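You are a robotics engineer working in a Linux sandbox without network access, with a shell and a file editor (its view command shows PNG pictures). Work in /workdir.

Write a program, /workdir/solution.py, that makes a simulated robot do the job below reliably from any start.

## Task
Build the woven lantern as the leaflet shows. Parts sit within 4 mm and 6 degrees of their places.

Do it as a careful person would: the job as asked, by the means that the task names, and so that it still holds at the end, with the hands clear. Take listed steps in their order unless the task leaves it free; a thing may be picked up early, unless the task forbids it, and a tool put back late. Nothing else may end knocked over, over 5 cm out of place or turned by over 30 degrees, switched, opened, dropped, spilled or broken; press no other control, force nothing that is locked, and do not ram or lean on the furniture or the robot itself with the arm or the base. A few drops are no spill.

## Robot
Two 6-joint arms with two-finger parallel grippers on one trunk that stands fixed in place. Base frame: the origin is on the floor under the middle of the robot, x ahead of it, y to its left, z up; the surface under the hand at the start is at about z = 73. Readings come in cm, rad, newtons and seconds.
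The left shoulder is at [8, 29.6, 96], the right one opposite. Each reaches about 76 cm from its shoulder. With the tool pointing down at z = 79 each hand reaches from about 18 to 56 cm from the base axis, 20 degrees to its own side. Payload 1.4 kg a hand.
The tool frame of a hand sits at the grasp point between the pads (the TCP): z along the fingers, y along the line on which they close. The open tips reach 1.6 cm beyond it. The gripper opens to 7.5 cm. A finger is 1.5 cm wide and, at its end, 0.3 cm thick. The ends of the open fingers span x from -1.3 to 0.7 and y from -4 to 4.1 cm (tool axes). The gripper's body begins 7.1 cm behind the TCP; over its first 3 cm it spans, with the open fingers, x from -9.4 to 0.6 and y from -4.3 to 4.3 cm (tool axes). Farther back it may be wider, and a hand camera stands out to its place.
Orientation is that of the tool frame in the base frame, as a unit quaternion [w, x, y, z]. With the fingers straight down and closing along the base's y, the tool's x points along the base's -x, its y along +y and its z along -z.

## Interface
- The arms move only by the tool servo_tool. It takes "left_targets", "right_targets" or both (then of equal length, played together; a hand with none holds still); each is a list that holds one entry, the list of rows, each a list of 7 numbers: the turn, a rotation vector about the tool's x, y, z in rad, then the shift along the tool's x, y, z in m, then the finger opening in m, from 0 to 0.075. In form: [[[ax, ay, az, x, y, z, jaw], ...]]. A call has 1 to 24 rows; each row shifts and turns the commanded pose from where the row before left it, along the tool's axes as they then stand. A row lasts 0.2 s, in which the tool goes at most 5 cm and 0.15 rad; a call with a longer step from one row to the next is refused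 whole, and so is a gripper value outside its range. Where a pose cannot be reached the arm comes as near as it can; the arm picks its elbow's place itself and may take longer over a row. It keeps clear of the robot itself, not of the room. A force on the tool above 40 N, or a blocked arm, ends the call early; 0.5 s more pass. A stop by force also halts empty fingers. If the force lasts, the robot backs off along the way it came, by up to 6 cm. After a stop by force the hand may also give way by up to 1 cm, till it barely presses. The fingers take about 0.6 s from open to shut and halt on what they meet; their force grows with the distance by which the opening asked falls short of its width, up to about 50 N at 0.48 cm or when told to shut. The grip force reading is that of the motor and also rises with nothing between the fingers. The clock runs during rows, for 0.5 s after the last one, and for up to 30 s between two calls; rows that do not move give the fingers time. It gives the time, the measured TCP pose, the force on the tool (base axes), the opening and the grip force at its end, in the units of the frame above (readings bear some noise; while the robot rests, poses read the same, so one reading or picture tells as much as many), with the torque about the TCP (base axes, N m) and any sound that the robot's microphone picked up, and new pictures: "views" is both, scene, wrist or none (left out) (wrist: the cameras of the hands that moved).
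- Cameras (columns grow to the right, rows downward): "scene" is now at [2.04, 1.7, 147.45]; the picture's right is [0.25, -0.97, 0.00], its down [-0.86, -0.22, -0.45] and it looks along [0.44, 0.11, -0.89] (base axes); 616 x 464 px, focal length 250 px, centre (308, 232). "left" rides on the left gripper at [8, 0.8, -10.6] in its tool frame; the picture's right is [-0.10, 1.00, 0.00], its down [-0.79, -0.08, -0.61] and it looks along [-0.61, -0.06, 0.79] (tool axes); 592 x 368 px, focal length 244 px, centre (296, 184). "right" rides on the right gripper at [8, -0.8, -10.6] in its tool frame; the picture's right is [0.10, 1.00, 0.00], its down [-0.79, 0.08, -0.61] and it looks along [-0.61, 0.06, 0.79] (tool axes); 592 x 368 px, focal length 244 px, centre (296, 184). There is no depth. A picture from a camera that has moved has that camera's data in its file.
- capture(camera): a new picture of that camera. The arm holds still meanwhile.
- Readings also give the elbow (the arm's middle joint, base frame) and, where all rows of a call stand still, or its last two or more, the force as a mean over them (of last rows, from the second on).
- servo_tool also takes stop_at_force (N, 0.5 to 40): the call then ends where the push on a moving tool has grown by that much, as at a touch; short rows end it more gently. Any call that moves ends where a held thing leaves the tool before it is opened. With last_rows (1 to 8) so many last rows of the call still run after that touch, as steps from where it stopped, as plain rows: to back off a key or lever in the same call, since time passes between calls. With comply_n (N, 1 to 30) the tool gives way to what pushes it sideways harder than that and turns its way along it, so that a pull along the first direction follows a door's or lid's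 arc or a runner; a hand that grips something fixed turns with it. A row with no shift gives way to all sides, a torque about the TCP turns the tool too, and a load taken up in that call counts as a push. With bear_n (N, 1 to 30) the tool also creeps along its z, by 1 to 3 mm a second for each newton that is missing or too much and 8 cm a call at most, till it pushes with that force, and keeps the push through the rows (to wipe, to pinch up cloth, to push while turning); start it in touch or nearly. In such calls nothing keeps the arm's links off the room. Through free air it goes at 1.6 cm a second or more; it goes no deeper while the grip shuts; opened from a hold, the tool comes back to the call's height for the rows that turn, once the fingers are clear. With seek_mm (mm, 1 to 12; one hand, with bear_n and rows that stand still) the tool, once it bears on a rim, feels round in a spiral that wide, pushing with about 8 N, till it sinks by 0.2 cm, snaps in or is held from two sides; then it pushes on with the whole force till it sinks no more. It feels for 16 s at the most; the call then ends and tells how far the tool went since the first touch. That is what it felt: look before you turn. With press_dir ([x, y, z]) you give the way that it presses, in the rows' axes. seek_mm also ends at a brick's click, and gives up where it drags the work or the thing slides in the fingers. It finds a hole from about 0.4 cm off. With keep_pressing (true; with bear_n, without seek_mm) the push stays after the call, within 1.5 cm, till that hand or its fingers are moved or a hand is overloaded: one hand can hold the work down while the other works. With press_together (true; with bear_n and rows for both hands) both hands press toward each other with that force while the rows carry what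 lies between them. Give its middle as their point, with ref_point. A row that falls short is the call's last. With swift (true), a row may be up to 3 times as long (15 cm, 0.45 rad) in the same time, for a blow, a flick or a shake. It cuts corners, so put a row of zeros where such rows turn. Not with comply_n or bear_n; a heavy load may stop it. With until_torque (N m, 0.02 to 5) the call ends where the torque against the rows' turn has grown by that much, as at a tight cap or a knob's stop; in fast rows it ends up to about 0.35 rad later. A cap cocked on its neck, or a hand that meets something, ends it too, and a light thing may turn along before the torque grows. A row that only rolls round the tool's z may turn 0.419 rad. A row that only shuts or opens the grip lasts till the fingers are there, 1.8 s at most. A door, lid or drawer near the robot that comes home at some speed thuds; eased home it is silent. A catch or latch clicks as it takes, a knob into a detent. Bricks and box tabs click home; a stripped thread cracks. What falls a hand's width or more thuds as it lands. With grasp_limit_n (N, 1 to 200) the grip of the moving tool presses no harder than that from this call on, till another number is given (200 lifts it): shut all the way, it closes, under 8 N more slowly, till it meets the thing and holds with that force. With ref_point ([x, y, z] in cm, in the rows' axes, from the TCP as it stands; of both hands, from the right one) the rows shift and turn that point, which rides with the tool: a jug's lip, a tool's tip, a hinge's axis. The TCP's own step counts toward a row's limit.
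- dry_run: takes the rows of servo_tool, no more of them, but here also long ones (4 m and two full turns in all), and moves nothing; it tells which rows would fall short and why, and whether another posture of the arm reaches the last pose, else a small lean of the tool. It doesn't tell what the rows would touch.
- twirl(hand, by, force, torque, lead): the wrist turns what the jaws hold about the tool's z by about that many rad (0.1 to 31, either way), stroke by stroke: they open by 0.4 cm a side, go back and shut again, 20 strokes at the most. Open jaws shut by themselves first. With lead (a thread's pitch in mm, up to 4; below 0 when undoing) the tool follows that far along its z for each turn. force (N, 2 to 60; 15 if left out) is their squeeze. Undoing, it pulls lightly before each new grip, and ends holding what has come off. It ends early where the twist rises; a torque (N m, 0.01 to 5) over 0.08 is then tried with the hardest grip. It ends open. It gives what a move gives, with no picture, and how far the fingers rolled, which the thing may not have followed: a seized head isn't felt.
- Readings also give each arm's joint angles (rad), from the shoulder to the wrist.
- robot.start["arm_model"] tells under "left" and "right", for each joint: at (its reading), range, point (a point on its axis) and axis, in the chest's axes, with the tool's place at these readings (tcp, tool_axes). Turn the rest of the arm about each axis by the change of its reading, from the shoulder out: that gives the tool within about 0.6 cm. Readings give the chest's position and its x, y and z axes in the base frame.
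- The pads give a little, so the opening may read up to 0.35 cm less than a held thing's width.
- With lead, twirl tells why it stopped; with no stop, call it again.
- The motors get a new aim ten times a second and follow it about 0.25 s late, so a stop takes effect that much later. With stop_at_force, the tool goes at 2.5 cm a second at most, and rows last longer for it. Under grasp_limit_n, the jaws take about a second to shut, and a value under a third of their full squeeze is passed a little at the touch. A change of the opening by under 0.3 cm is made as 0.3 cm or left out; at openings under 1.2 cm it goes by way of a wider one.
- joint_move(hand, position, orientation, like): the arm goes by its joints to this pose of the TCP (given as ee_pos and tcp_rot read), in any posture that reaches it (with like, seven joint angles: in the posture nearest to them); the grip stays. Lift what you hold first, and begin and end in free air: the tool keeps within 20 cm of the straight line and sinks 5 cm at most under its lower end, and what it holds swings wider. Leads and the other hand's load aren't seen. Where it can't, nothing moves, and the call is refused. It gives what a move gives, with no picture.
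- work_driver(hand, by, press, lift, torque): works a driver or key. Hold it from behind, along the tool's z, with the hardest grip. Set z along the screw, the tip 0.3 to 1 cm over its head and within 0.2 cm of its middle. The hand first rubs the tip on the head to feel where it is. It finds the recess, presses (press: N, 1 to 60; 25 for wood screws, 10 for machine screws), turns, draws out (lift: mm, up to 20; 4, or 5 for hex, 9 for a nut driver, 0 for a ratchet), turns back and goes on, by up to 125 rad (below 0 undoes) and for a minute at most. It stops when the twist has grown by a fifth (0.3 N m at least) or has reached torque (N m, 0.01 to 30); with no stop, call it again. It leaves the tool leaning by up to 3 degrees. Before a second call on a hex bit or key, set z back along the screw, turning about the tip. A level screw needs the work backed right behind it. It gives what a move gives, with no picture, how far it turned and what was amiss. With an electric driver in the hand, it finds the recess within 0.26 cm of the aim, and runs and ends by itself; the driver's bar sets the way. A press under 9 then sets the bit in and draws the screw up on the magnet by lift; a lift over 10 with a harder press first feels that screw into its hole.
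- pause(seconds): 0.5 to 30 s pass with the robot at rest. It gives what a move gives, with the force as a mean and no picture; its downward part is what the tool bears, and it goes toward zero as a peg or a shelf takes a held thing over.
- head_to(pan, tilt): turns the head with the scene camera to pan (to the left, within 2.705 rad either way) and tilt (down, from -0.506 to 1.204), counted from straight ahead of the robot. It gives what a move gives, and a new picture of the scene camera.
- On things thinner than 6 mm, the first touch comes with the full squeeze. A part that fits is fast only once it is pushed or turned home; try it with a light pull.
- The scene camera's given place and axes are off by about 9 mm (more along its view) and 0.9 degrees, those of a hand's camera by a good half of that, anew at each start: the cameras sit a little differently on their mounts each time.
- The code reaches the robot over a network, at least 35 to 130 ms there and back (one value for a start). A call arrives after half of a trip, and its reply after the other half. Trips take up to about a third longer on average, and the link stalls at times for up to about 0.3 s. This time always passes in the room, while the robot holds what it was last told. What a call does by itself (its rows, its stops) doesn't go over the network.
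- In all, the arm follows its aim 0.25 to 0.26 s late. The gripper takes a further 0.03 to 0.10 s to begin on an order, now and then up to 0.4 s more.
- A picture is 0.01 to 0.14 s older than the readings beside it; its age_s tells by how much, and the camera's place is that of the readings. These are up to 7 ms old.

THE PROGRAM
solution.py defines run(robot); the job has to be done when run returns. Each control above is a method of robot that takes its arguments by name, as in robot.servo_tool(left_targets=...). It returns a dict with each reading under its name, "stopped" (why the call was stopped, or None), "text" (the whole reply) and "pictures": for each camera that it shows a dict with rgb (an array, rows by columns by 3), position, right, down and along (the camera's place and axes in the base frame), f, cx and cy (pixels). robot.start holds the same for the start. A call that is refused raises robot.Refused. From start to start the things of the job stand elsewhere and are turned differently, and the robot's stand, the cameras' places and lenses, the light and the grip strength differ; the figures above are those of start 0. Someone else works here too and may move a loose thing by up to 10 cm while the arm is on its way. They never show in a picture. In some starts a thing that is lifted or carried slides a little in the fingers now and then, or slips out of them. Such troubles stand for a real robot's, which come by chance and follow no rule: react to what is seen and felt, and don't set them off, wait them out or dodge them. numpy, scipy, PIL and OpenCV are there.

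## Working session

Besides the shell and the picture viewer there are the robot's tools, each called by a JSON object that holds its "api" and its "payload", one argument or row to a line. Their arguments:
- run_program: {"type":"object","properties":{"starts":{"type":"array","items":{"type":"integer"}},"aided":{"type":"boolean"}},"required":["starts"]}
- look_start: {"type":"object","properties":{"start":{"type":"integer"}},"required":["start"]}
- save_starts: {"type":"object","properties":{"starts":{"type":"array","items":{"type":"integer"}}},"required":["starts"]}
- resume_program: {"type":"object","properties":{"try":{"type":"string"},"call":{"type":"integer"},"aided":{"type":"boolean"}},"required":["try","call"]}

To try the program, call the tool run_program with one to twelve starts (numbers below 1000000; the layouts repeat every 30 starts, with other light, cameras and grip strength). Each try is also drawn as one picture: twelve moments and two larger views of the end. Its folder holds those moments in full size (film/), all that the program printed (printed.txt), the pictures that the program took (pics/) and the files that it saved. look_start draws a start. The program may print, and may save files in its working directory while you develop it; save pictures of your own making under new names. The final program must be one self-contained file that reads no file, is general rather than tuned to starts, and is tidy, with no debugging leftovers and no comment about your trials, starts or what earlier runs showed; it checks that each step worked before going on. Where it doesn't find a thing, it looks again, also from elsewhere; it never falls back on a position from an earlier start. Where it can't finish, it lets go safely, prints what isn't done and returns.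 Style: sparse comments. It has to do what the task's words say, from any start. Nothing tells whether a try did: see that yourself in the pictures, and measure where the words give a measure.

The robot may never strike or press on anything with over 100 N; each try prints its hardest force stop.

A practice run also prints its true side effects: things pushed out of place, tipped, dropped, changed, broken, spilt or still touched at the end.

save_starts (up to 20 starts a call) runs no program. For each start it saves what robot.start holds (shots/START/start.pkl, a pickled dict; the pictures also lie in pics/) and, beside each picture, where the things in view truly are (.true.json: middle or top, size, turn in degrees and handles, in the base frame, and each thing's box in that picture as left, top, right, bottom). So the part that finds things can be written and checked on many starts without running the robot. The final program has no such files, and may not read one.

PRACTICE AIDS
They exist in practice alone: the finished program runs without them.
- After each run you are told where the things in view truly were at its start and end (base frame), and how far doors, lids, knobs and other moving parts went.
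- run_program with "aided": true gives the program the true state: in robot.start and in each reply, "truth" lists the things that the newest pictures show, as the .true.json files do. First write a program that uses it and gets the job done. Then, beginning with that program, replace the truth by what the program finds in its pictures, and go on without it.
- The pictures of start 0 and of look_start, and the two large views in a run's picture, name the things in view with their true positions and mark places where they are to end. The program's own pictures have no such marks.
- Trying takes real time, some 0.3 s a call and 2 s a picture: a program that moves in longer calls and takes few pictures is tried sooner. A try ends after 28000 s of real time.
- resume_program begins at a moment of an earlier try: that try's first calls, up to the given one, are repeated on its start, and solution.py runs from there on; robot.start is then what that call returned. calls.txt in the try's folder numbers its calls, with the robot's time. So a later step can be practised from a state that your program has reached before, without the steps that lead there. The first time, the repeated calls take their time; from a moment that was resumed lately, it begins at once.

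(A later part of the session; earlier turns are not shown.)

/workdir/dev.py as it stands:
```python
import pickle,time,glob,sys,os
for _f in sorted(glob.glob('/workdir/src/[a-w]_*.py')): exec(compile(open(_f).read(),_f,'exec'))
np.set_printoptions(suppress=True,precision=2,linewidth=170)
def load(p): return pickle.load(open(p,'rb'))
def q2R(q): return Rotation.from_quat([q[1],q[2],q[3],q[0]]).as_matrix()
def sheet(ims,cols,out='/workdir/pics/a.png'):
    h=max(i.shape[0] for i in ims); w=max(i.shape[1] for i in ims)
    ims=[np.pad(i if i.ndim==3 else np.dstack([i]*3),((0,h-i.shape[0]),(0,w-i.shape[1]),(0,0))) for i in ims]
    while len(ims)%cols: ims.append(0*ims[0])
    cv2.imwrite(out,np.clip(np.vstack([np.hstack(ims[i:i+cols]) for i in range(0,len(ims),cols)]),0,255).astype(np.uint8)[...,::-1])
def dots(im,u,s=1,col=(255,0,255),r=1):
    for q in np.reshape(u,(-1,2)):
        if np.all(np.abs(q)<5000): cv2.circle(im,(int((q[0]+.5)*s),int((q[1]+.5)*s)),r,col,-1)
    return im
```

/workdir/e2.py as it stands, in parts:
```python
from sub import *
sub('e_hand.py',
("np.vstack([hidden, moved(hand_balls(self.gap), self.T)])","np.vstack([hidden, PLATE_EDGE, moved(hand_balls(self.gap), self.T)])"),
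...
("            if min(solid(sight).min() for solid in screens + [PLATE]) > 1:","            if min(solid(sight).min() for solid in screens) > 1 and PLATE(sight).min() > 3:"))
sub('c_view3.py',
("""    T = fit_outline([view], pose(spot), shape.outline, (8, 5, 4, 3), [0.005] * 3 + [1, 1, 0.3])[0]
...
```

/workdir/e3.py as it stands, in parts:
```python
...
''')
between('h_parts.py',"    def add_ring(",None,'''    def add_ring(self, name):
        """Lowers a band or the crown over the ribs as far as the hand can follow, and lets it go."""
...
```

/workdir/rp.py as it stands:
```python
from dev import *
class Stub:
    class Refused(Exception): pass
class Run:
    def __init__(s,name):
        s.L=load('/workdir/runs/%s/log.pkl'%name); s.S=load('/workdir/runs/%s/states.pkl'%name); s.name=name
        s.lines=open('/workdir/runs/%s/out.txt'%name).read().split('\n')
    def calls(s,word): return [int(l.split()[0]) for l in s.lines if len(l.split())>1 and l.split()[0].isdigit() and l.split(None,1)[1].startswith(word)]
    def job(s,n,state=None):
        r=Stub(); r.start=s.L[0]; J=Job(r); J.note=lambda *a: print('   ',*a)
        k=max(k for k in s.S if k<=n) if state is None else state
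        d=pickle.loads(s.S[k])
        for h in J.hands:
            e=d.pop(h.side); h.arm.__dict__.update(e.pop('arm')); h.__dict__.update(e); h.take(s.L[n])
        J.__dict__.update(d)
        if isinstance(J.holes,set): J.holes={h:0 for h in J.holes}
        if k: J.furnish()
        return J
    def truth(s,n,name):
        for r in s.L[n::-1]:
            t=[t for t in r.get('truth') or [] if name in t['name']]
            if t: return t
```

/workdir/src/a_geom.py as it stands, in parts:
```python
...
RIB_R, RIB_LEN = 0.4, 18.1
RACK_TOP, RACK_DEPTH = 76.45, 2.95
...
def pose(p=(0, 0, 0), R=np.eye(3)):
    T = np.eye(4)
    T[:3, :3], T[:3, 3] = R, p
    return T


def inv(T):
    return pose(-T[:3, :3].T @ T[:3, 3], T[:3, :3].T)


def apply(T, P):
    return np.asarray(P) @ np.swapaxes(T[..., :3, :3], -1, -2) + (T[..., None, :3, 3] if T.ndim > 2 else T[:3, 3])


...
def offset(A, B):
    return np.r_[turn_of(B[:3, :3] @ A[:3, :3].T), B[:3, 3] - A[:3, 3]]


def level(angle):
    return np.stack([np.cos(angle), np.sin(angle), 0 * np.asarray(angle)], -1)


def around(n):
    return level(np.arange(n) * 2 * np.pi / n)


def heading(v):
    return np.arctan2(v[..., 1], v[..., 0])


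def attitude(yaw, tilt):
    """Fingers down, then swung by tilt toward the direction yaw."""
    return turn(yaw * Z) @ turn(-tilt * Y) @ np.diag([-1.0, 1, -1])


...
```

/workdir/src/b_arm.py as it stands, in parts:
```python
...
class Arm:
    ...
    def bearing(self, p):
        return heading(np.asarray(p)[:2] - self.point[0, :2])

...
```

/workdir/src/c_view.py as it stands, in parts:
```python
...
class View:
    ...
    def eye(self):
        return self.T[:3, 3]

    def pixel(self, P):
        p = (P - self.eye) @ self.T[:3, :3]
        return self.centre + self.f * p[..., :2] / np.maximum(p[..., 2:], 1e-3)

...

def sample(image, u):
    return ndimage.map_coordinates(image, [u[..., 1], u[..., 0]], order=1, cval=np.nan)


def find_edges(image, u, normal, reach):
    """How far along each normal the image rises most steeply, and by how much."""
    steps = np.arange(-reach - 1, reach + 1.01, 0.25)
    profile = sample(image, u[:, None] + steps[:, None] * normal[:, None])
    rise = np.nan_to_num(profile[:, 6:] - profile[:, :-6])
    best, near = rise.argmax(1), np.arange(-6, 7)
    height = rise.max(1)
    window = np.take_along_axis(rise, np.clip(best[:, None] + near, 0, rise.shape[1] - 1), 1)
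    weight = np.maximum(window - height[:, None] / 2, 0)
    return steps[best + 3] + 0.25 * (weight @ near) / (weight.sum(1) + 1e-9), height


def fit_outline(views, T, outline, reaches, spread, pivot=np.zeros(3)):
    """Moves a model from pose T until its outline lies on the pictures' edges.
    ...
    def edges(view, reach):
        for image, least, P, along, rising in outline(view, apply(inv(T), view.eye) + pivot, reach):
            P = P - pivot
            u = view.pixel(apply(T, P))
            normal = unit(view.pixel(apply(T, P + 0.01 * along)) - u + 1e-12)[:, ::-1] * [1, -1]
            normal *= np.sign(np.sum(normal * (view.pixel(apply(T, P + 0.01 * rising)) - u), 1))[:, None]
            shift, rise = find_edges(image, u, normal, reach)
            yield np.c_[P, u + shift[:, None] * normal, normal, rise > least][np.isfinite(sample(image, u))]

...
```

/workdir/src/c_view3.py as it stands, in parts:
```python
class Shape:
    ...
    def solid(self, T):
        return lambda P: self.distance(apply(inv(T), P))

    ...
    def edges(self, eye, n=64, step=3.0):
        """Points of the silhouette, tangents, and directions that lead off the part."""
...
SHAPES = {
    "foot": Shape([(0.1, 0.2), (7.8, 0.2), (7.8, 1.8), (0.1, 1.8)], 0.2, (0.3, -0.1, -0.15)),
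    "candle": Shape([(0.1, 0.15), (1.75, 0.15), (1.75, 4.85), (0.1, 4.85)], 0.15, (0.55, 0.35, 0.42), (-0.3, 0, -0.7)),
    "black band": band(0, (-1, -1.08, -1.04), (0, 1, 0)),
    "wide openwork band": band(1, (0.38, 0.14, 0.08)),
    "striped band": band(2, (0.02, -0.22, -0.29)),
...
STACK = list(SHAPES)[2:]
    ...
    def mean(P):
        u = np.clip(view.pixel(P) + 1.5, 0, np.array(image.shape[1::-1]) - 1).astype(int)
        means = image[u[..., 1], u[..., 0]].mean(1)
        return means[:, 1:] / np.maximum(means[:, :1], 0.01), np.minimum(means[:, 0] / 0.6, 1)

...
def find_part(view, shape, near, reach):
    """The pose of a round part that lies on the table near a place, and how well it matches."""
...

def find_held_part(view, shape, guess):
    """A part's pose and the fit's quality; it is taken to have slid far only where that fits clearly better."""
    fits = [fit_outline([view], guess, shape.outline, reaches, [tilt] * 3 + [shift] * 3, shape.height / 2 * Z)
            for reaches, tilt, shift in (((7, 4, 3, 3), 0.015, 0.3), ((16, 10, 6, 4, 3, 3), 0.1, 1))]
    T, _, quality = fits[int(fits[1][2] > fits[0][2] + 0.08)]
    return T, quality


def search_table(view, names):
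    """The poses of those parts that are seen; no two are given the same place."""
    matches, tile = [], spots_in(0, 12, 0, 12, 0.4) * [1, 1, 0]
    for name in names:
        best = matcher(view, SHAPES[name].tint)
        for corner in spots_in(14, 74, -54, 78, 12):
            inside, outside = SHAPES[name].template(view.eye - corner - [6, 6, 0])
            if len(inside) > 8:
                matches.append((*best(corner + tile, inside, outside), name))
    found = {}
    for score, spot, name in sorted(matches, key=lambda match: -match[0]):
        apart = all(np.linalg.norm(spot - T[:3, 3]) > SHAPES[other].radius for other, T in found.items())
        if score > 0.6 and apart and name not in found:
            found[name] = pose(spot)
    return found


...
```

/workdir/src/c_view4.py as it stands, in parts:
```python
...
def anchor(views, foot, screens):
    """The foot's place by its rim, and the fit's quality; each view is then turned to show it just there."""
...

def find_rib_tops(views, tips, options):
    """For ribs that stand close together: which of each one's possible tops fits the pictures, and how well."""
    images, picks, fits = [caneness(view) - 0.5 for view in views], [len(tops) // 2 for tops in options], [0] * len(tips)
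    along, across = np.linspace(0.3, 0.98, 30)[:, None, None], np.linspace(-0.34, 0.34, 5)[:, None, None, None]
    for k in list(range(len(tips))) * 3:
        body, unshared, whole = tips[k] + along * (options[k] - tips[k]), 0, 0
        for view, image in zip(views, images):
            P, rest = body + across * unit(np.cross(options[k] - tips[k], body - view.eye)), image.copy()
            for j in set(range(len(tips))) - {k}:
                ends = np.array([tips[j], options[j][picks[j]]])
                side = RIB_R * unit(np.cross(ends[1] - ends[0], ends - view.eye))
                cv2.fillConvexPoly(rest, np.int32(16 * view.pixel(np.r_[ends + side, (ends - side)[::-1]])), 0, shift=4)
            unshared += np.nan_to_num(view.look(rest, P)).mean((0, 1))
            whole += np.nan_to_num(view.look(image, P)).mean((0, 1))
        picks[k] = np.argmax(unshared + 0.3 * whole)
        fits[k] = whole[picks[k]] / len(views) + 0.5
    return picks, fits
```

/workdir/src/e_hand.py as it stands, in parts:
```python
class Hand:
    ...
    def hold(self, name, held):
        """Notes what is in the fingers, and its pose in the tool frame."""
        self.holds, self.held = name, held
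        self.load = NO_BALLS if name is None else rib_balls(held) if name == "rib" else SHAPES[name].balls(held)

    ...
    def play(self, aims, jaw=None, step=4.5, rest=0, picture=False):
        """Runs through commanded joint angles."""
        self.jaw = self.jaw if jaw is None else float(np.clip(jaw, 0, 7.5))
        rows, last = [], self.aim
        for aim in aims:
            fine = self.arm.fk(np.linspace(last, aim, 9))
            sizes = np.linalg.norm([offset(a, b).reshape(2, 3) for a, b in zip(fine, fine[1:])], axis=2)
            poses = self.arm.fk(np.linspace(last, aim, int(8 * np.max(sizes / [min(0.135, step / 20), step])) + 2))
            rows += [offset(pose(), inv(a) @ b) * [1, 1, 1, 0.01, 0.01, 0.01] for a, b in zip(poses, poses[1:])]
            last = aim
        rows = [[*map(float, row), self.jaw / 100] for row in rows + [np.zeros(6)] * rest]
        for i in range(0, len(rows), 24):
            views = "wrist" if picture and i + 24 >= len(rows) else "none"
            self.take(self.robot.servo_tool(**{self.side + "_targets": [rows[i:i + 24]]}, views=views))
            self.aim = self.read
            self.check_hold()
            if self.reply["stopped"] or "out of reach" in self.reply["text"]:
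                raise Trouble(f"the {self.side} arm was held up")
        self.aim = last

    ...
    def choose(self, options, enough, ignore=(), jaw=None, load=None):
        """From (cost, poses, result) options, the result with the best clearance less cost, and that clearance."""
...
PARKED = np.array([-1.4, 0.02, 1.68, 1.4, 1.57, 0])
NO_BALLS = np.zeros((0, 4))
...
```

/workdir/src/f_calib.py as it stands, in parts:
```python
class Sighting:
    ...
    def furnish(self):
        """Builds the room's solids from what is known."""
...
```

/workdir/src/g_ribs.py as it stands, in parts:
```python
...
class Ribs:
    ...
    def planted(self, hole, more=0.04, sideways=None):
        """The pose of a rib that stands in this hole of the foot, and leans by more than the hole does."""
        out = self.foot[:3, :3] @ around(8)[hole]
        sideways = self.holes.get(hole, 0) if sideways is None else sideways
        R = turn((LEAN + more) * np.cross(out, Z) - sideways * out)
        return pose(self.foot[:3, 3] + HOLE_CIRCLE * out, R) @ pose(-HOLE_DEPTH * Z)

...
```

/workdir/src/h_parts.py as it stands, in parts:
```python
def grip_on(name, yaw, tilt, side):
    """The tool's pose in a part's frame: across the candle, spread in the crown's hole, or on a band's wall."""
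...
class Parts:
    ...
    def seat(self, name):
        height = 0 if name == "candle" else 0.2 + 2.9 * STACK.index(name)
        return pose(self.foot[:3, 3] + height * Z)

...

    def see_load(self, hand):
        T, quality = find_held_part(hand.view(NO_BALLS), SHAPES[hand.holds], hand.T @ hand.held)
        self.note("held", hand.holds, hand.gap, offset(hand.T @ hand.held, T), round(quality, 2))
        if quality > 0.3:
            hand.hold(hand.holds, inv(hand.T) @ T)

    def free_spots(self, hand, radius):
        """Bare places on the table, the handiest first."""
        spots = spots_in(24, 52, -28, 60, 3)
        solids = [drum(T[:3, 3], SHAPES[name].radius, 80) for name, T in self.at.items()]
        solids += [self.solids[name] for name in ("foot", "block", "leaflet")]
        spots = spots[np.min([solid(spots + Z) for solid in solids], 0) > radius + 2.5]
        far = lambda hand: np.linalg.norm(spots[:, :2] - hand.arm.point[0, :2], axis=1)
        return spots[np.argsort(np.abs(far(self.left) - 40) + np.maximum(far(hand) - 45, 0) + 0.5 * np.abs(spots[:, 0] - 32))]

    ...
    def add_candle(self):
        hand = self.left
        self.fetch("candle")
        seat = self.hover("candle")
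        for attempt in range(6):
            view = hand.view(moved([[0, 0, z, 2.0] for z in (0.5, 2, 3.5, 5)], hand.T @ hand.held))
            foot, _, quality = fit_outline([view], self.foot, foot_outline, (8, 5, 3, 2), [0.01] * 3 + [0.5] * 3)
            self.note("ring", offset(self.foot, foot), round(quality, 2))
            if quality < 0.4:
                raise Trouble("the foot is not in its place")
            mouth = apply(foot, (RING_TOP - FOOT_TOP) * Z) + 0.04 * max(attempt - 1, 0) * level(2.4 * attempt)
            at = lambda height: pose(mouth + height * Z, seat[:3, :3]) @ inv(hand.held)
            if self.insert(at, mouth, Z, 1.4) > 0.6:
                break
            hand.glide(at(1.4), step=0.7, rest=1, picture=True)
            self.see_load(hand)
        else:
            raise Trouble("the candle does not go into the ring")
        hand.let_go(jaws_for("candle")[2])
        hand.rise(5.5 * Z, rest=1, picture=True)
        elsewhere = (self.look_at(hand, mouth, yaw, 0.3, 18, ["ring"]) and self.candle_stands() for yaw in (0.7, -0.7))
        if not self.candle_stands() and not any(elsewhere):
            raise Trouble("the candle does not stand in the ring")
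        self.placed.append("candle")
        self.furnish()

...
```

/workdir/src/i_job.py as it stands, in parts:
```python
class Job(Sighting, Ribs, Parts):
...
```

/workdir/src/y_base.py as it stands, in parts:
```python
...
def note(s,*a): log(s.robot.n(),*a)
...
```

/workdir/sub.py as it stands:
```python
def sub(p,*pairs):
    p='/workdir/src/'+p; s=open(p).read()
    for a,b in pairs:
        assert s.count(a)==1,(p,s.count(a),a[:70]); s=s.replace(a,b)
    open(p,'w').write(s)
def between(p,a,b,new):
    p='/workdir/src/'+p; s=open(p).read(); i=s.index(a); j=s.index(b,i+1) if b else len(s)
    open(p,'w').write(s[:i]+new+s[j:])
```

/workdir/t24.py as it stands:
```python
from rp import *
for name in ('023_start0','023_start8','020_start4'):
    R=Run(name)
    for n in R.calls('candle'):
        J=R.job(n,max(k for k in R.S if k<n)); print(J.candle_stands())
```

View /workdir/pics/a.png

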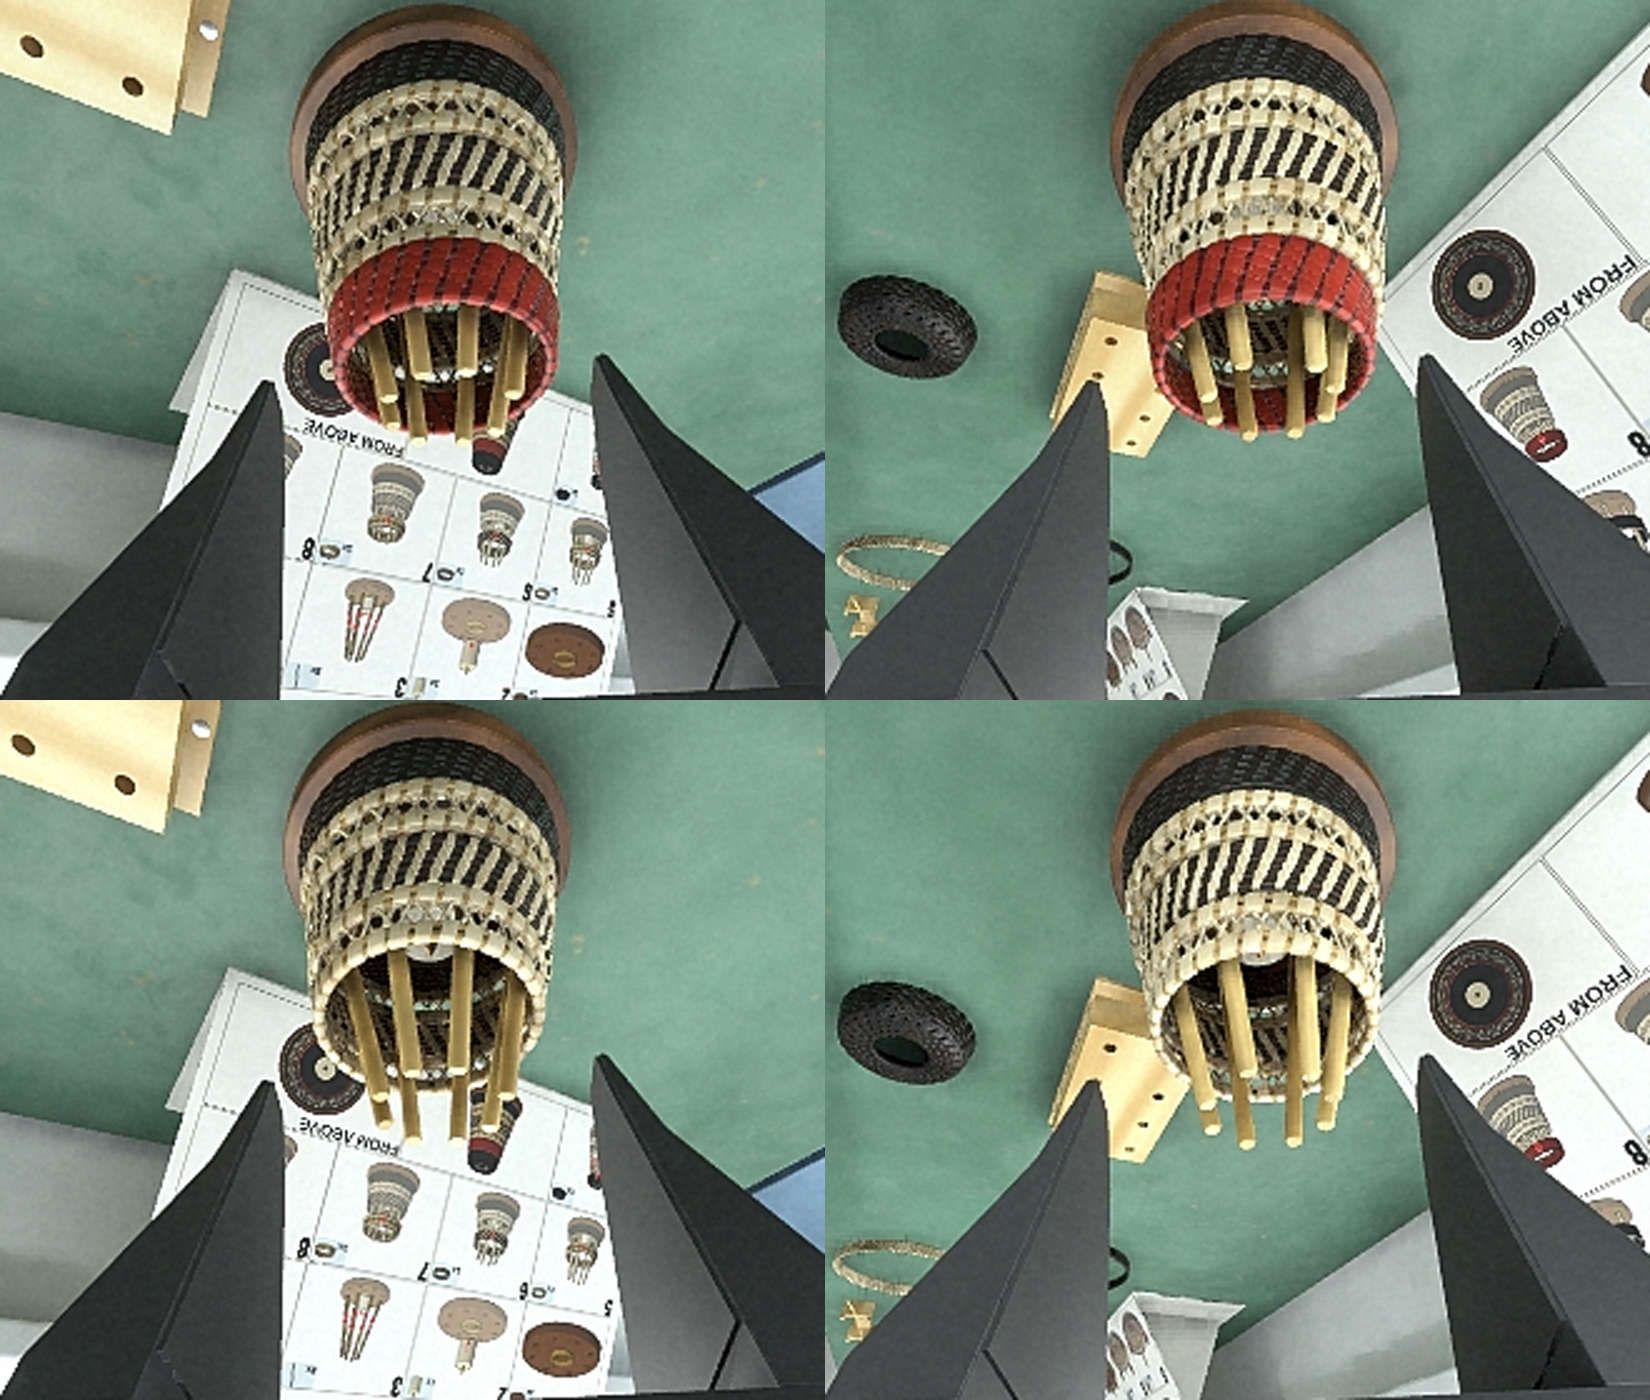

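```bash
cd /workdir && cat > t21.py <<'E'
from sub import *
sub('e_hand.py',('''        """Runs through commanded joint angles."""
        self.jaw = self.jaw if jaw is None else float(np.clip(jaw, 0, 7.5))
        rows, last = [], self.aim
''','''        """Runs through commanded joint angles. The jaws close at the outset, but open only at the end."""
        jaw = self.jaw if jaw is None else jaw
        rows, last, on_the_way, self.jaw = [], self.aim, min(jaw, self.jaw), jaw
'''),('''        rows = [[*map(float, row), self.jaw / 100] for row in rows + [np.zeros(6)] * rest]
''','''        rows = [[*map(float, row), on_the_way / 100] for row in rows]
        rows += [[0] * 6 + [jaw / 100]] * max(rest, 3 * (jaw > on_the_way))
'''))
between('c_view3.py','def find_held_part','def search_table','''def find_held_part(view, shape, held):
    """A held part's pose in the tool frame, which is the view's frame, and the fit's quality."""
    def fit(reaches, tilt, shift):
        spread = [0.005, 0.012, 0.005, shift, 0.1, shift] if shape.radius < 3 else [tilt] * 3 + [shift] * 3
        return fit_outline([view], held, shape.outline, reaches, spread, shape.height / 2 * Z)[::2]

    near, far = fit((7, 4, 3, 3), 0.015, 0.3), fit((16, 10, 6, 4, 3, 3), 0.1, 1)
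    return far if far[1] > near[1] + 0.15 else near


''')
between('h_parts.py','    def see_load','    def free_spots','''    def see_load(self, hand):
        view = hand.view(NO_BALLS)
        view.T = hand.mount
        held, quality = find_held_part(view, SHAPES[hand.holds], hand.held)
        self.note("held", hand.holds, hand.gap, offset(hand.held, held), round(quality, 2))
        if quality > 0.3:
            hand.hold(hand.holds, held)

''')
sub('h_parts.py',('1.4) > 0.6:','1.4) > 0.65:'))
sub('c_view4.py',('def find_rib_tops(views, tips, options):','def find_rib_tops(views, tips, options, hidden):'),('np.linspace(0.3, 0.98, 30)','np.linspace(hidden, 0.99, 30)'))
E
python3 t21.py; cat > t26.py <<'E'
from rp import *
def truth_leans(R,n,J):
    out=np.full((8,2),np.nan); f=R.truth(n,'foot')[0]; foot=np.array(f['centre'])
    for r in R.L[:n+1]:
        for t in r.get('truth') or []:
            d=np.array(t['centre'])-foot
            if 'rib' in t['name'] and 4<np.hypot(*d[:2])<5.5 and abs(d[2]-8)<0.3:
                k=int(np.round((heading(d)-heading(J.foot[:3,0]))/(np.pi/4)))%8; o=J.foot[:3,:3]@around(8)[k]; out[k]=d@o-4.84,d@np.cross(Z,o)
    return out
if __name__=='__main__':
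  R=Run('024_start5')
  for n in R.calls('anchor')[:-1]:
    J=R.job(n,max(k for k in R.S if k<n)); views=[R.job(m).left.view(NO_BALLS) for m in (n-1,n)]
    placed=[s for s in STACK if R.truth(n,s.split()[0]+(' lantern band' if s=='black band' else ' lantern crown' if 0 else ''))and 0]
    foot,q=anchor(views,J.foot,[SHAPES[s].solid(J.seat(s)) for s in STACK[:5]]); J.foot=foot
    leans=np.mgrid[0.02:0.061:0.01, -0.08:0.081:0.004].reshape(2, -1).T
    tops = [np.array([apply(J.planted(hole, *lean), RIB_LEN * Z) for lean in leans]) for hole in range(8)]
    print(n,'truth',truth_leans(R,n,J)[:,1])
    for hid in ((0.3,0.88) if n<290 else (0.88,)):
        picks, fits = find_rib_tops(views, [J.planted(hole, 0.04, 0)[:3, 3] for hole in range(8)], tops,hid)
        print('   ',hid,7.55*leans[picks,1],np.array(fits))
E
python3 t26.py
cat > t27.py <<'E'
from rp import *
import re
for name in ('024_start1','024_start5','020_start4'):
    R=Run(name); held=None
    for l in R.lines:
        w=l.split()
        if len(w)>1 and w[1]=='pick':
            part=' '.join(w[3:[i for i,x in enumerate(w) if x.startswith('[')][0]]); side=w[2]; n0=int(w[0]); tilt=np.radians(float(w[-1])); held=None
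        if len(w)>1 and w[1]=='held' and part=='candle':
            n=int(w[0]); J=R.job(n); h=getattr(J,side); v=h.view(NO_BALLS); v.T=h.mount
            if held is None: held=inv(grip_on(part,0,tilt,1))
            new,q=find_held_part(v,SHAPES[part],held); print(name,n,offset(held,new),round(q,2)); held=new
E
python3 t27.py
```

```text
258 truth [-0.15 -0.1  -0.15 -0.03  0.16 -0.02 -0.04  0.42]
    0.3 [-0.27 -0.15 -0.24 -0.03  0.09  0.03 -0.03  0.36] [0.76 0.76 0.77 0.82 0.82 0.84 0.8  0.73]
    0.88 [-0.42 -0.03 -0.24 -0.03  0.06  0.06 -0.06  0.39] [0.89 0.71 0.54 0.78 0.69 0.7  0.77 0.85]
283 truth [ 0.06 -0.1  -0.15 -0.18  0.16 -0.02 -0.04  0.06]
    0.3 [-0.06 -0.12 -0.12 -0.06  0.06  0.03 -0.03  0.03] [0.77 0.73 0.82 0.86 0.81 0.83 0.85 0.83]
    0.88 [-0.09 -0.09 -0.18 -0.06  0.09  0.03 -0.03  0.  ] [0.61 0.67 0.72 0.86 0.69 0.66 0.79 0.68]
300 truth [ 0.06 -0.1  -0.15 -0.18  0.16 -0.02 -0.04  0.06]
    0.88 [-0.12 -0.09 -0.18 -0.06  0.09  0.03 -0.06 -0.03] [0.61 0.7  0.72 0.88 0.7  0.7  0.8  0.68]
314 truth [-0.04 -0.1  -0.15 -0.18  0.16 -0.02 -0.04  0.06]
    0.88 [-0.12 -0.12 -0.12 -0.06  0.12  0.03 -0.06 -0.03] [0.65 0.69 0.73 0.89 0.72 0.72 0.8  0.68]
329 truth [-0.04 -0.1  -0.25 -0.1   0.16 -0.02 -0.04  0.06]
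    0.88 [-0.12 -0.09 -0.21 -0.06  0.09 -0.06 -0.03 -0.03] [0.62 0.72 0.77 0.88 0.72 0.69 0.8  0.67]
339 truth [-0.04 -0.1  -0.25 -0.18  0.16 -0.02 -0.04  0.06]
    0.88 [-0.12 -0.09 -0.24 -0.06  0.09 -0.06 -0.03  0.  ] [0.64 0.71 0.8  0.86 0.7  0.69 0.79 0.66]
355 truth [-0.04 -0.1  -0.25 -0.18  0.16 -0.02 -0.04  0.06]
    0.88 [-0.12 -0.12 -0.18 -0.06  0.18 -0.15 -0.09  0.  ] [0.65 0.73 0.83 0.89 0.76 0.71 0.83 0.67]
364 truth [-0.04 -0.1  -0.25 -0.18  0.16 -0.02 -0.04  0.06]
    0.88 [-0.12 -0.09 -0.15 -0.06 -0.27 -0.09 -0.09  0.  ] [0.62 0.77 0.84 0.89 0.7  0.72 0.82 0.67]
373 truth [-0.04 -0.1  -0.35 -0.18  0.16 -0.02 -0.04  0.06]
    0.88 [-0.12 -0.12 -0.3  -0.06  0.18 -0.06 -0.09 -0.03] [0.64 0.74 0.77 0.9  0.77 0.72 0.78 0.68]
383 truth [-0.04 -0.1  -0.35 -0.03  0.16 -0.02 -0.04  0.06]
    0.88 [-0.15 -0.18 -0.24  0.03 -0.51 -0.15 -0.06  0.  ] [0.61 0.65 0.82 0.83 0.78 0.68 0.81 0.67]
396 truth [-0.04 -0.1  -0.35 -0.03  0.16 -0.02 -0.04  0.06]
    0.88 [-0.21 -0.24 -0.33 -0.15  0.54  0.   -0.18 -0.03] [0.82 0.77 0.77 0.74 0.7  0.75 0.82 0.85]
024_start1 15 [ 0.    0.   -0.    0.28 -0.01  0.08] 0.91
024_start1 16 [ 0.   -0.01 -0.    0.03  0.01 -0.04] 0.52
024_start1 17 [ 0.    0.01 -0.    0.1  -0.02 -0.35] 0.58
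024_start5 16 [ 0.01  0.01  0.01 -0.17 -0.05  0.02] 0.82
024_start5 17 [ 0.   -0.    0.    0.06 -0.02 -0.1 ] 0.98
024_start5 26 [ 0.    0.   -0.   -0.03  0.    0.03] 0.93
024_start5 27 [ 0.   -0.01 -0.   -0.02  0.01  0.02] 0.62
020_start4 20 [ 0.    0.01 -0.    0.1   0.09 -0.12] 0.88
020_start4 21 [ 0.    0.01 -0.    0.03  0.01 -0.02] 0.77
020_start4 32 [ 0.    0.   -0.    0.06 -0.03 -0.19] 0.62
020_start4 33 [ 0.    0.   -0.    0.03  0.   -0.06] 0.63
020_start4 34 [ 0.   -0.   -0.    0.07 -0.01 -0.19] 0.64
```

```bash
cd /workdir && cat fake.py; cat > t27b.py <<'E'
from rp import *
ims=[]
for name,side,ns,tilt in (('024_start1','left',(15,16,17),50),('020_start4','left',(32,33,34),20)):
    R=Run(name); held=inv(grip_on('candle',0,np.radians(tilt),1))
    for n in ns:
        J=R.job(n); h=J.left; raw=h.view().rgb; v=h.view(NO_BALLS); v.T=h.mount
        held,q=find_held_part(v,SHAPES['candle'],held)
        P=apply(held,SHAPES['candle'].edges(apply(inv(held),v.eye))[0]); u=v.pixel(P)
        im=np.where(np.isnan(v.rgb),raw*0.5+[0,0,100],raw)[90:240,225:365]
        ims.append(dots(cv2.resize(im.astype(np.float32),None,fx=4,fy=4,interpolation=cv2.INTER_CUBIC),u-[225,90],4,r=1))
sheet(ims,3)
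E
python3 t27b.py
```

```text
# kinematic dry run of the whole job on true layouts
import sys
from dev import *
import dev
A=load('lays.pkl'); G=dev.__dict__
LEAF=load('leaf.pkl')
class Rb:
    Refused=KeyError
def trial(s,verbose=False,edit=None):
    rb=Rb(); rb.start=load(f'shots/{s}/start.pkl'); a=A[s]; ev=[]; worst=[9]
    def note(self,*x):
        if verbose: print(*x)
        if x[0]=='TROUBLE': ev.append('!%s'%x[2])
        if x[0]=='set down': ev.append('ferry-%s-%s(%d,%d)'%(x[1][0],x[2][:4],*x[3][:2]))
        if x[0]=='push' and x[4]<0.6: ev.append('P%s%.1f'%(x[1][:2],x[4]))
        if x[0]=='straighten': ev.append('S%.1f'%x[2])
        if x[0]=='leans' and np.any(np.abs(x[1])>0.01): ev.append('L%d'%np.sum(np.abs(x[1])>0.166))
        if x[0]=='offer': ev.append('H')
        if x[0]=='slide': ev.append('%.1f'%x[2])
        if x[0]=='over' and x[2]<0.5: ev.append('tight%.1f'%x[2])
        if x[0]=='pick' and (abs(x[6]-20)>15): ev.append('%s:t%d'%(x[2][:4],x[6]))
    Job.note=note
    def play(self,aims,jaw=None,**k):
        if jaw is not None: self.jaw=jaw; self.gap={0:.6*(not k.get('margin',0) and not len(aims)),3.2:2.5}.get(jaw,jaw)
        if len(aims): self.read=self.aim=np.array(aims[-1])
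    Hand.play=play; Hand.view=lambda s,h=None:None
    G['find_part']=lambda v,sh,T,r:(T,1); G['find_held_part']=lambda v,sh,T:(T,1); G['find_standing_rib']=lambda v,T,r=0:(T,2)
    G['find_held_rib']=lambda v,t,h:(h,1); G['find_hole']=lambda v,h:(h,1); G['find_offered_rib']=lambda v,T:(T,2); G['fit_outline']=lambda v,T,*x:(T,0,1)
    rng=np.random.default_rng(s); cnt={}
    def anchor(views,foot,sc):
        if 'v' not in cnt:
            cnt['v']=1; d=[v-foot[:3,3] for v in views]; ev.append('V(%s)'%','.join('%d/%d/%d'%(np.degrees(heading(-x)),np.degrees(np.arccos(unit(x)[2])),np.linalg.norm(x)) for x in d))
        return foot,1
    G['anchor']=anchor; Hand.view=lambda s,h=None:(s.T@s.mount)[:3,3]
    def stacked(views,shape,seat,others):
        k=round(seat[2,3]); cnt[k]=cnt.get(k,0)+1
        return (0.35*level(rng.uniform(0,7)) if cnt[k]<4 else np.zeros(3)),1
    G['find_stacked_part']=stacked
    def tops(views,tips,opts):
        cnt['t']=cnt.get('t',0)+1
        return [102+(rng.integers(-14,15) if cnt['t']==1 else 0) for _ in tips],[1]*8
    G['find_rib_tops']=tops
    def cal(self,hand,marks,doubt):
        n=0
        for T,_,views in marks:
            for v in views: n+=not self.look_at(hand,T[:3,3],*v)
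        if n: ev.append('nolook%d'%n)
        hand.calibrated=True; return [m[0] for m in marks]
    Job.calibrate_hand=cal
    def bear(self):
        for h in self.hands: h.park()
        self.foot=pose([*a['foot']['centre'][:2],75],turn(np.radians(a['foot']['yaw'])*Z)); self.rack=pose([*a['ribs'].mean(0),RACK_TOP]); self.leaflet=LEAF[s]
        self.at={n:pose([*(a[n]['centre'][:2] if n in a else (26,68)),73]) for n in list(SHAPES)[1:]}
        if edit: edit(self)
        self.furnish()
        self.calibrate_hand(self.left,[(self.foot,0,((0, 0, 17), (0.7, 0.35, 14), (0, 0.6, 16), (-0.7, 0.35, 14))),(self.rack,0,((0, 0.3, 20), (0.5, 0.6, 19)))],0)
    Job.get_bearings=bear
    def rec(self): raise SystemError
    Job.recover=rec
    t=time.time(); J=Job(rb)
    try: J.build()
    except SystemError: ev.append('FAIL holes=%d placed=%d'%(len(J.holes),len(J.placed)))
    out=' '.join(ev)
    for k in range(8,1,-1): out=out.replace('H '*k,'H%d '%k)
    print(s,out,'%ds'%(time.time()-t),flush=True); return J
if __name__=='__main__':
    for s in sys.argv[1:]: trial(int(s.strip('v')),'v' in s)
```

View /workdir/pics/a.png

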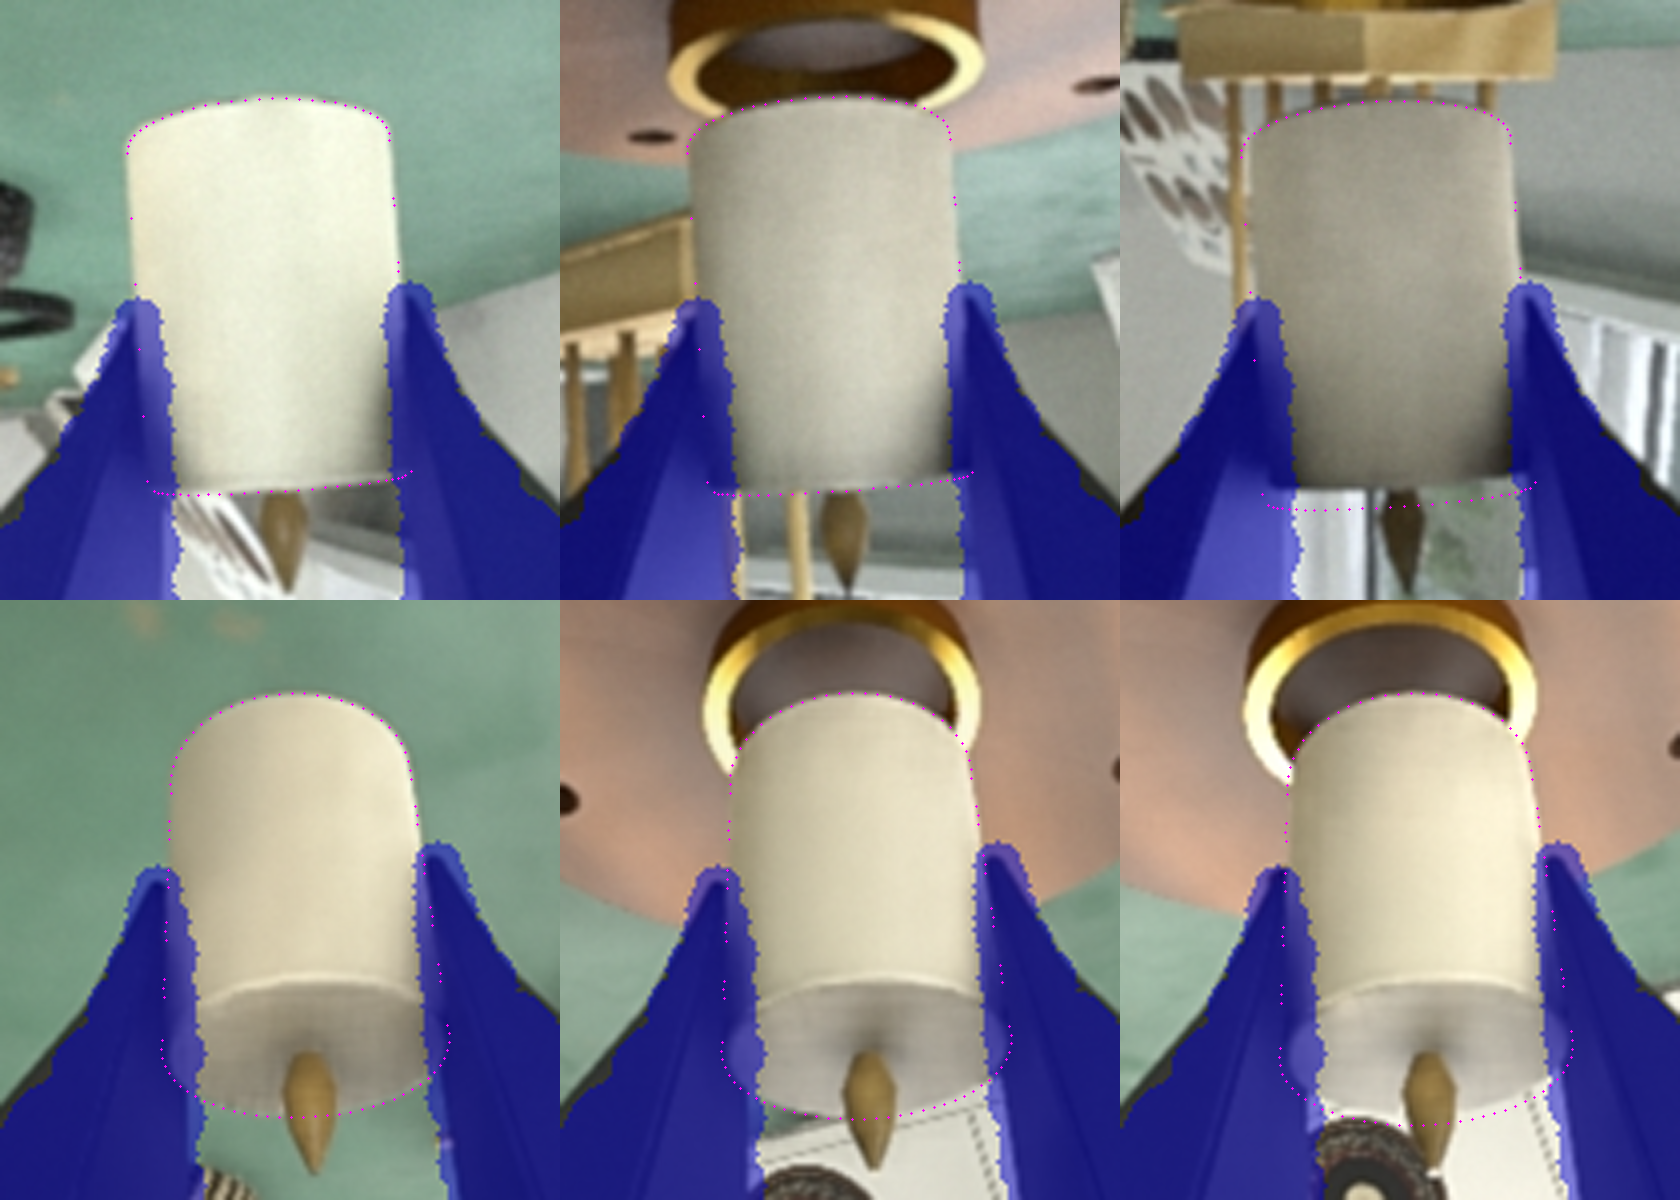

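```bash
cd /workdir && cat > t21.py <<'E'
from sub import *
sub('c_view.py',('''def sample(image, u):
''','''def sample(image, u):
    if image.ndim == 3:
        return np.stack([sample(image[..., k], u) for k in range(3)], -1)
'''),('''    """How far along each normal the image rises most steeply, and by how much."""''','''    """How far along each normal the image rises most steeply, and by how much; in colour, any change counts."""'''),
('''    rise = np.nan_to_num(profile[:, 6:] - profile[:, :-6])
''','''    rise = np.nan_to_num(profile[:, 6:] - profile[:, :-6])
    rise = rise if image.ndim == 2 else np.linalg.norm(rise, axis=-1)
'''),('[np.isfinite(sample(image, u))]','[np.isfinite(sample(view.red, u))]'))
sub('c_view3.py',('(0.55, 0.35, 0.42), (-0.3, 0, -0.7))','(0.55, 0.35, 0.42), np.eye(3))'))
E
python3 t21.py; python3 t27.py; python3 t24.py; cat > t28.py <<'E'
from rp import *
for name in ('024_start1','024_start5','020_start4','023_start8','023_start0'):
    R=Run(name)
    for l in R.lines:
        w=l.split()
        if len(w)>3 and w[1] in('pick','locate') and w[3]=='candle':
            n=int(w[0]); J=R.job(n); h=getattr(J,w[2]); c=R.truth(n,'candle')[0]
            if c['centre'][2]>77 or c['tilt']>5: continue
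            near=pose([*c['centre'][:2],73]); T,s=find_part(h.view(NO_BALLS),SHAPES['candle'],near,2); print(name,n,w[1],w[2],offset(near,T)[3:],round(s,2))
E
python3 t28.py
cat > t29.py <<'E'
from dev import *
A=load('lays.pkl'); LEAF=load('leaf.pkl')
class Rb: Refused=KeyError
for s in range(30):
    rb=Rb(); rb.start=load(f'shots/{s}/start.pkl'); a=A[s]; J=Job(rb); J.right.read=PARKED
    J.foot=pose([*a['foot']['centre'][:2],75]); J.rack=pose([*a['ribs'].mean(0),RACK_TOP]); J.leaflet=LEAF[s]; J.slots=set(); J.holes={h:0 for h in range(8)}; J.placed=['candle']+STACK[:5]; J.furnish()
    h=J.left; b=h.arm.bearing(J.foot[:3,3]); opts=[]
    for off,z,yaw,tilt in itertools.product((0,2,4,6,8),(104,106),np.arange(-2,2.1,.25),(-0.2,-0.35,-0.5)):
        R=attitude(b+yaw,tilt); eye=J.foot[:3,3]*[1,1,0]+z*Z-off*level(b); T=pose(eye-R@h.mount[:3,3],R)
        opts.append((off*0.3+0.05*abs(yaw)+0.02*(z-104),[T],(off,z,yaw,tilt)))
    print(s,round(np.linalg.norm((J.foot[:3,3]-h.arm.point[0])[:2])),*h.choose(opts,1.8),end=' | ')
E
python3 t29.py | sed 's/np.float64//g'
```

```text
024_start1 15 [-0.    0.    0.    0.28 -0.    0.09] 0.96
024_start1 16 [ 0.    0.01 -0.    0.06  0.   -0.03] 0.82
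024_start1 17 [-0.    0.    0.    0.33 -0.02 -0.31] 0.65
024_start5 16 [ 0.01  0.01  0.01 -0.17 -0.05  0.03] 0.82
024_start5 17 [ 0.   -0.    0.    0.07 -0.02 -0.1 ] 1.0
024_start5 26 [-0.    0.    0.   -0.03  0.    0.03] 0.95
024_start5 27 [-0.    0.    0.   -0.01  0.01  0.03] 0.85
020_start4 20 [ 0.    0.01 -0.    0.1   0.09 -0.12] 0.93
020_start4 21 [-0.    0.01  0.    0.03  0.   -0.03] 0.88
020_start4 32 [ 0.   -0.   -0.    0.05 -0.03 -0.16] 0.9
020_start4 33 [-0.   -0.    0.    0.01 -0.   -0.01] 0.76
020_start4 34 [ 0.   -0.   -0.   -0.   -0.01  0.02] 0.85
    candle [ 0.13 -0.12  0.17] 0.71
True
    candle [-0.28 -0.31  0.01] 0.85
True
    candle [0.03 0.18 0.17] 0.79
True
024_start1 10 locate left [-0.13  0.55 -0.22] 0.99
024_start1 11 pick left [-0.1   1.   -0.31] 1.0
024_start5 10 locate left [ 0.04  0.28 -0.01] 0.9
024_start5 11 pick left [0.1  0.21 0.06] 0.84
024_start5 22 locate left [0.18 0.27 0.02] 0.8
024_start5 23 pick left [0.25 0.28 0.02] 0.8
020_start4 16 locate right [0.34 0.52 0.47] 0.58
020_start4 17 pick right [0.94 0.62 0.43] 0.66
020_start4 27 locate left [ 0.1  -0.03  0.26] 0.99
020_start4 28 pick left [ 0.14 -0.06  0.25] 0.98
023_start8 10 locate left [-0.15 -0.79  0.01] 1.0
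023_start8 11 pick left [-0.31 -0.79  0.04] 0.63
023_start8 90 locate left [-0.04 -0.43 -0.17] 0.6
023_start8 91 pick left [-0.01 -0.44 -0.26] 0.46
023_start0 10 locate left [-0.08 -0.19 -0.23] 0.99
023_start0 11 pick left [ 0.   -0.19 -0.27] 0.94
0 23 (0, 106, (-0.25), -0.2) 1.8252627091759335 | 1 29 (0, 106, (-1.0), -0.2) 2.006056274588717 | 2 45 (0, 106, (-1.75), -0.2) 1.9970721865062204 | 3 38 (0, 106, (-1.5), -0.2) 2.2144665321289754 | 4 41 (0, 106, (-1.75), -0.2) 3.010252658189313 | 5 40 (0, 106, (-1.75), -0.2) 3.1014425185626444 | 6 40 (0, 106, (-1.5), -0.2) 1.9110582771588067 | 7 38 (0, 106, (-1.5), -0.2) 2.3859392474312973 | 8 30 (0, 106, (-1.25), -0.2) 2.670144564816277 | 9 40 (0, 106, (-1.75), -0.2) 3.154058724356844 | 10 42 (0, 106, (-1.75), -0.2) 2.8261053823387146 | 11 37 (0, 106, (-1.5), -0.2) 2.525919022695974 | 12 45 (0, 106, (-1.75), -0.2) 2.041652237975475 | 13 42 (0, 106, (-1.75), -0.2) 2.8461416439096023 | 14 29 (0, 106, (-1.0), -0.2) 2.132294011706847 | 15 36 (0, 106, (-1.5), -0.2) 2.649044778885224 | 16 26 (0, 106, (-0.75), -0.2) 1.8437534406824527 | 17 40 (0, 106, (-1.5), -0.2) 1.8199467372755018 | 18 48 (0, 106, (-2.0), -0.2) 3.023615722618106 | 19 31 (0, 106, (-1.25), -0.2) 2.474191135354972 | 20 38 (0, 106, (-1.5), -0.2) 2.236263500002102 | 21 41 (0, 106, (-1.75), -0.2) 3.071273647696384 | 22 38 (0, 106, (-1.5), -0.2) 2.34895337638864 | 23 51 (0, 106, (-2.0), -0.2) 1.9538723283021708 | 24 44 (0, 106, (-1.75), -0.2) 2.260694570204838 | 25 31 (0, 106, (-1.25), -0.2) 2.573484822304346 | 26 41 (0, 106, (-1.75), -0.2) 3.0742021779790516 | 27 41 (0, 106, (-1.75), -0.2) 3.0267033495438014 | 28 27 (0, 106, (-1.0), -0.2) 2.3299201242369527 | 29 40 (0, 106, (-1.75), -0.2) 3.1044816500186663 | 
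```

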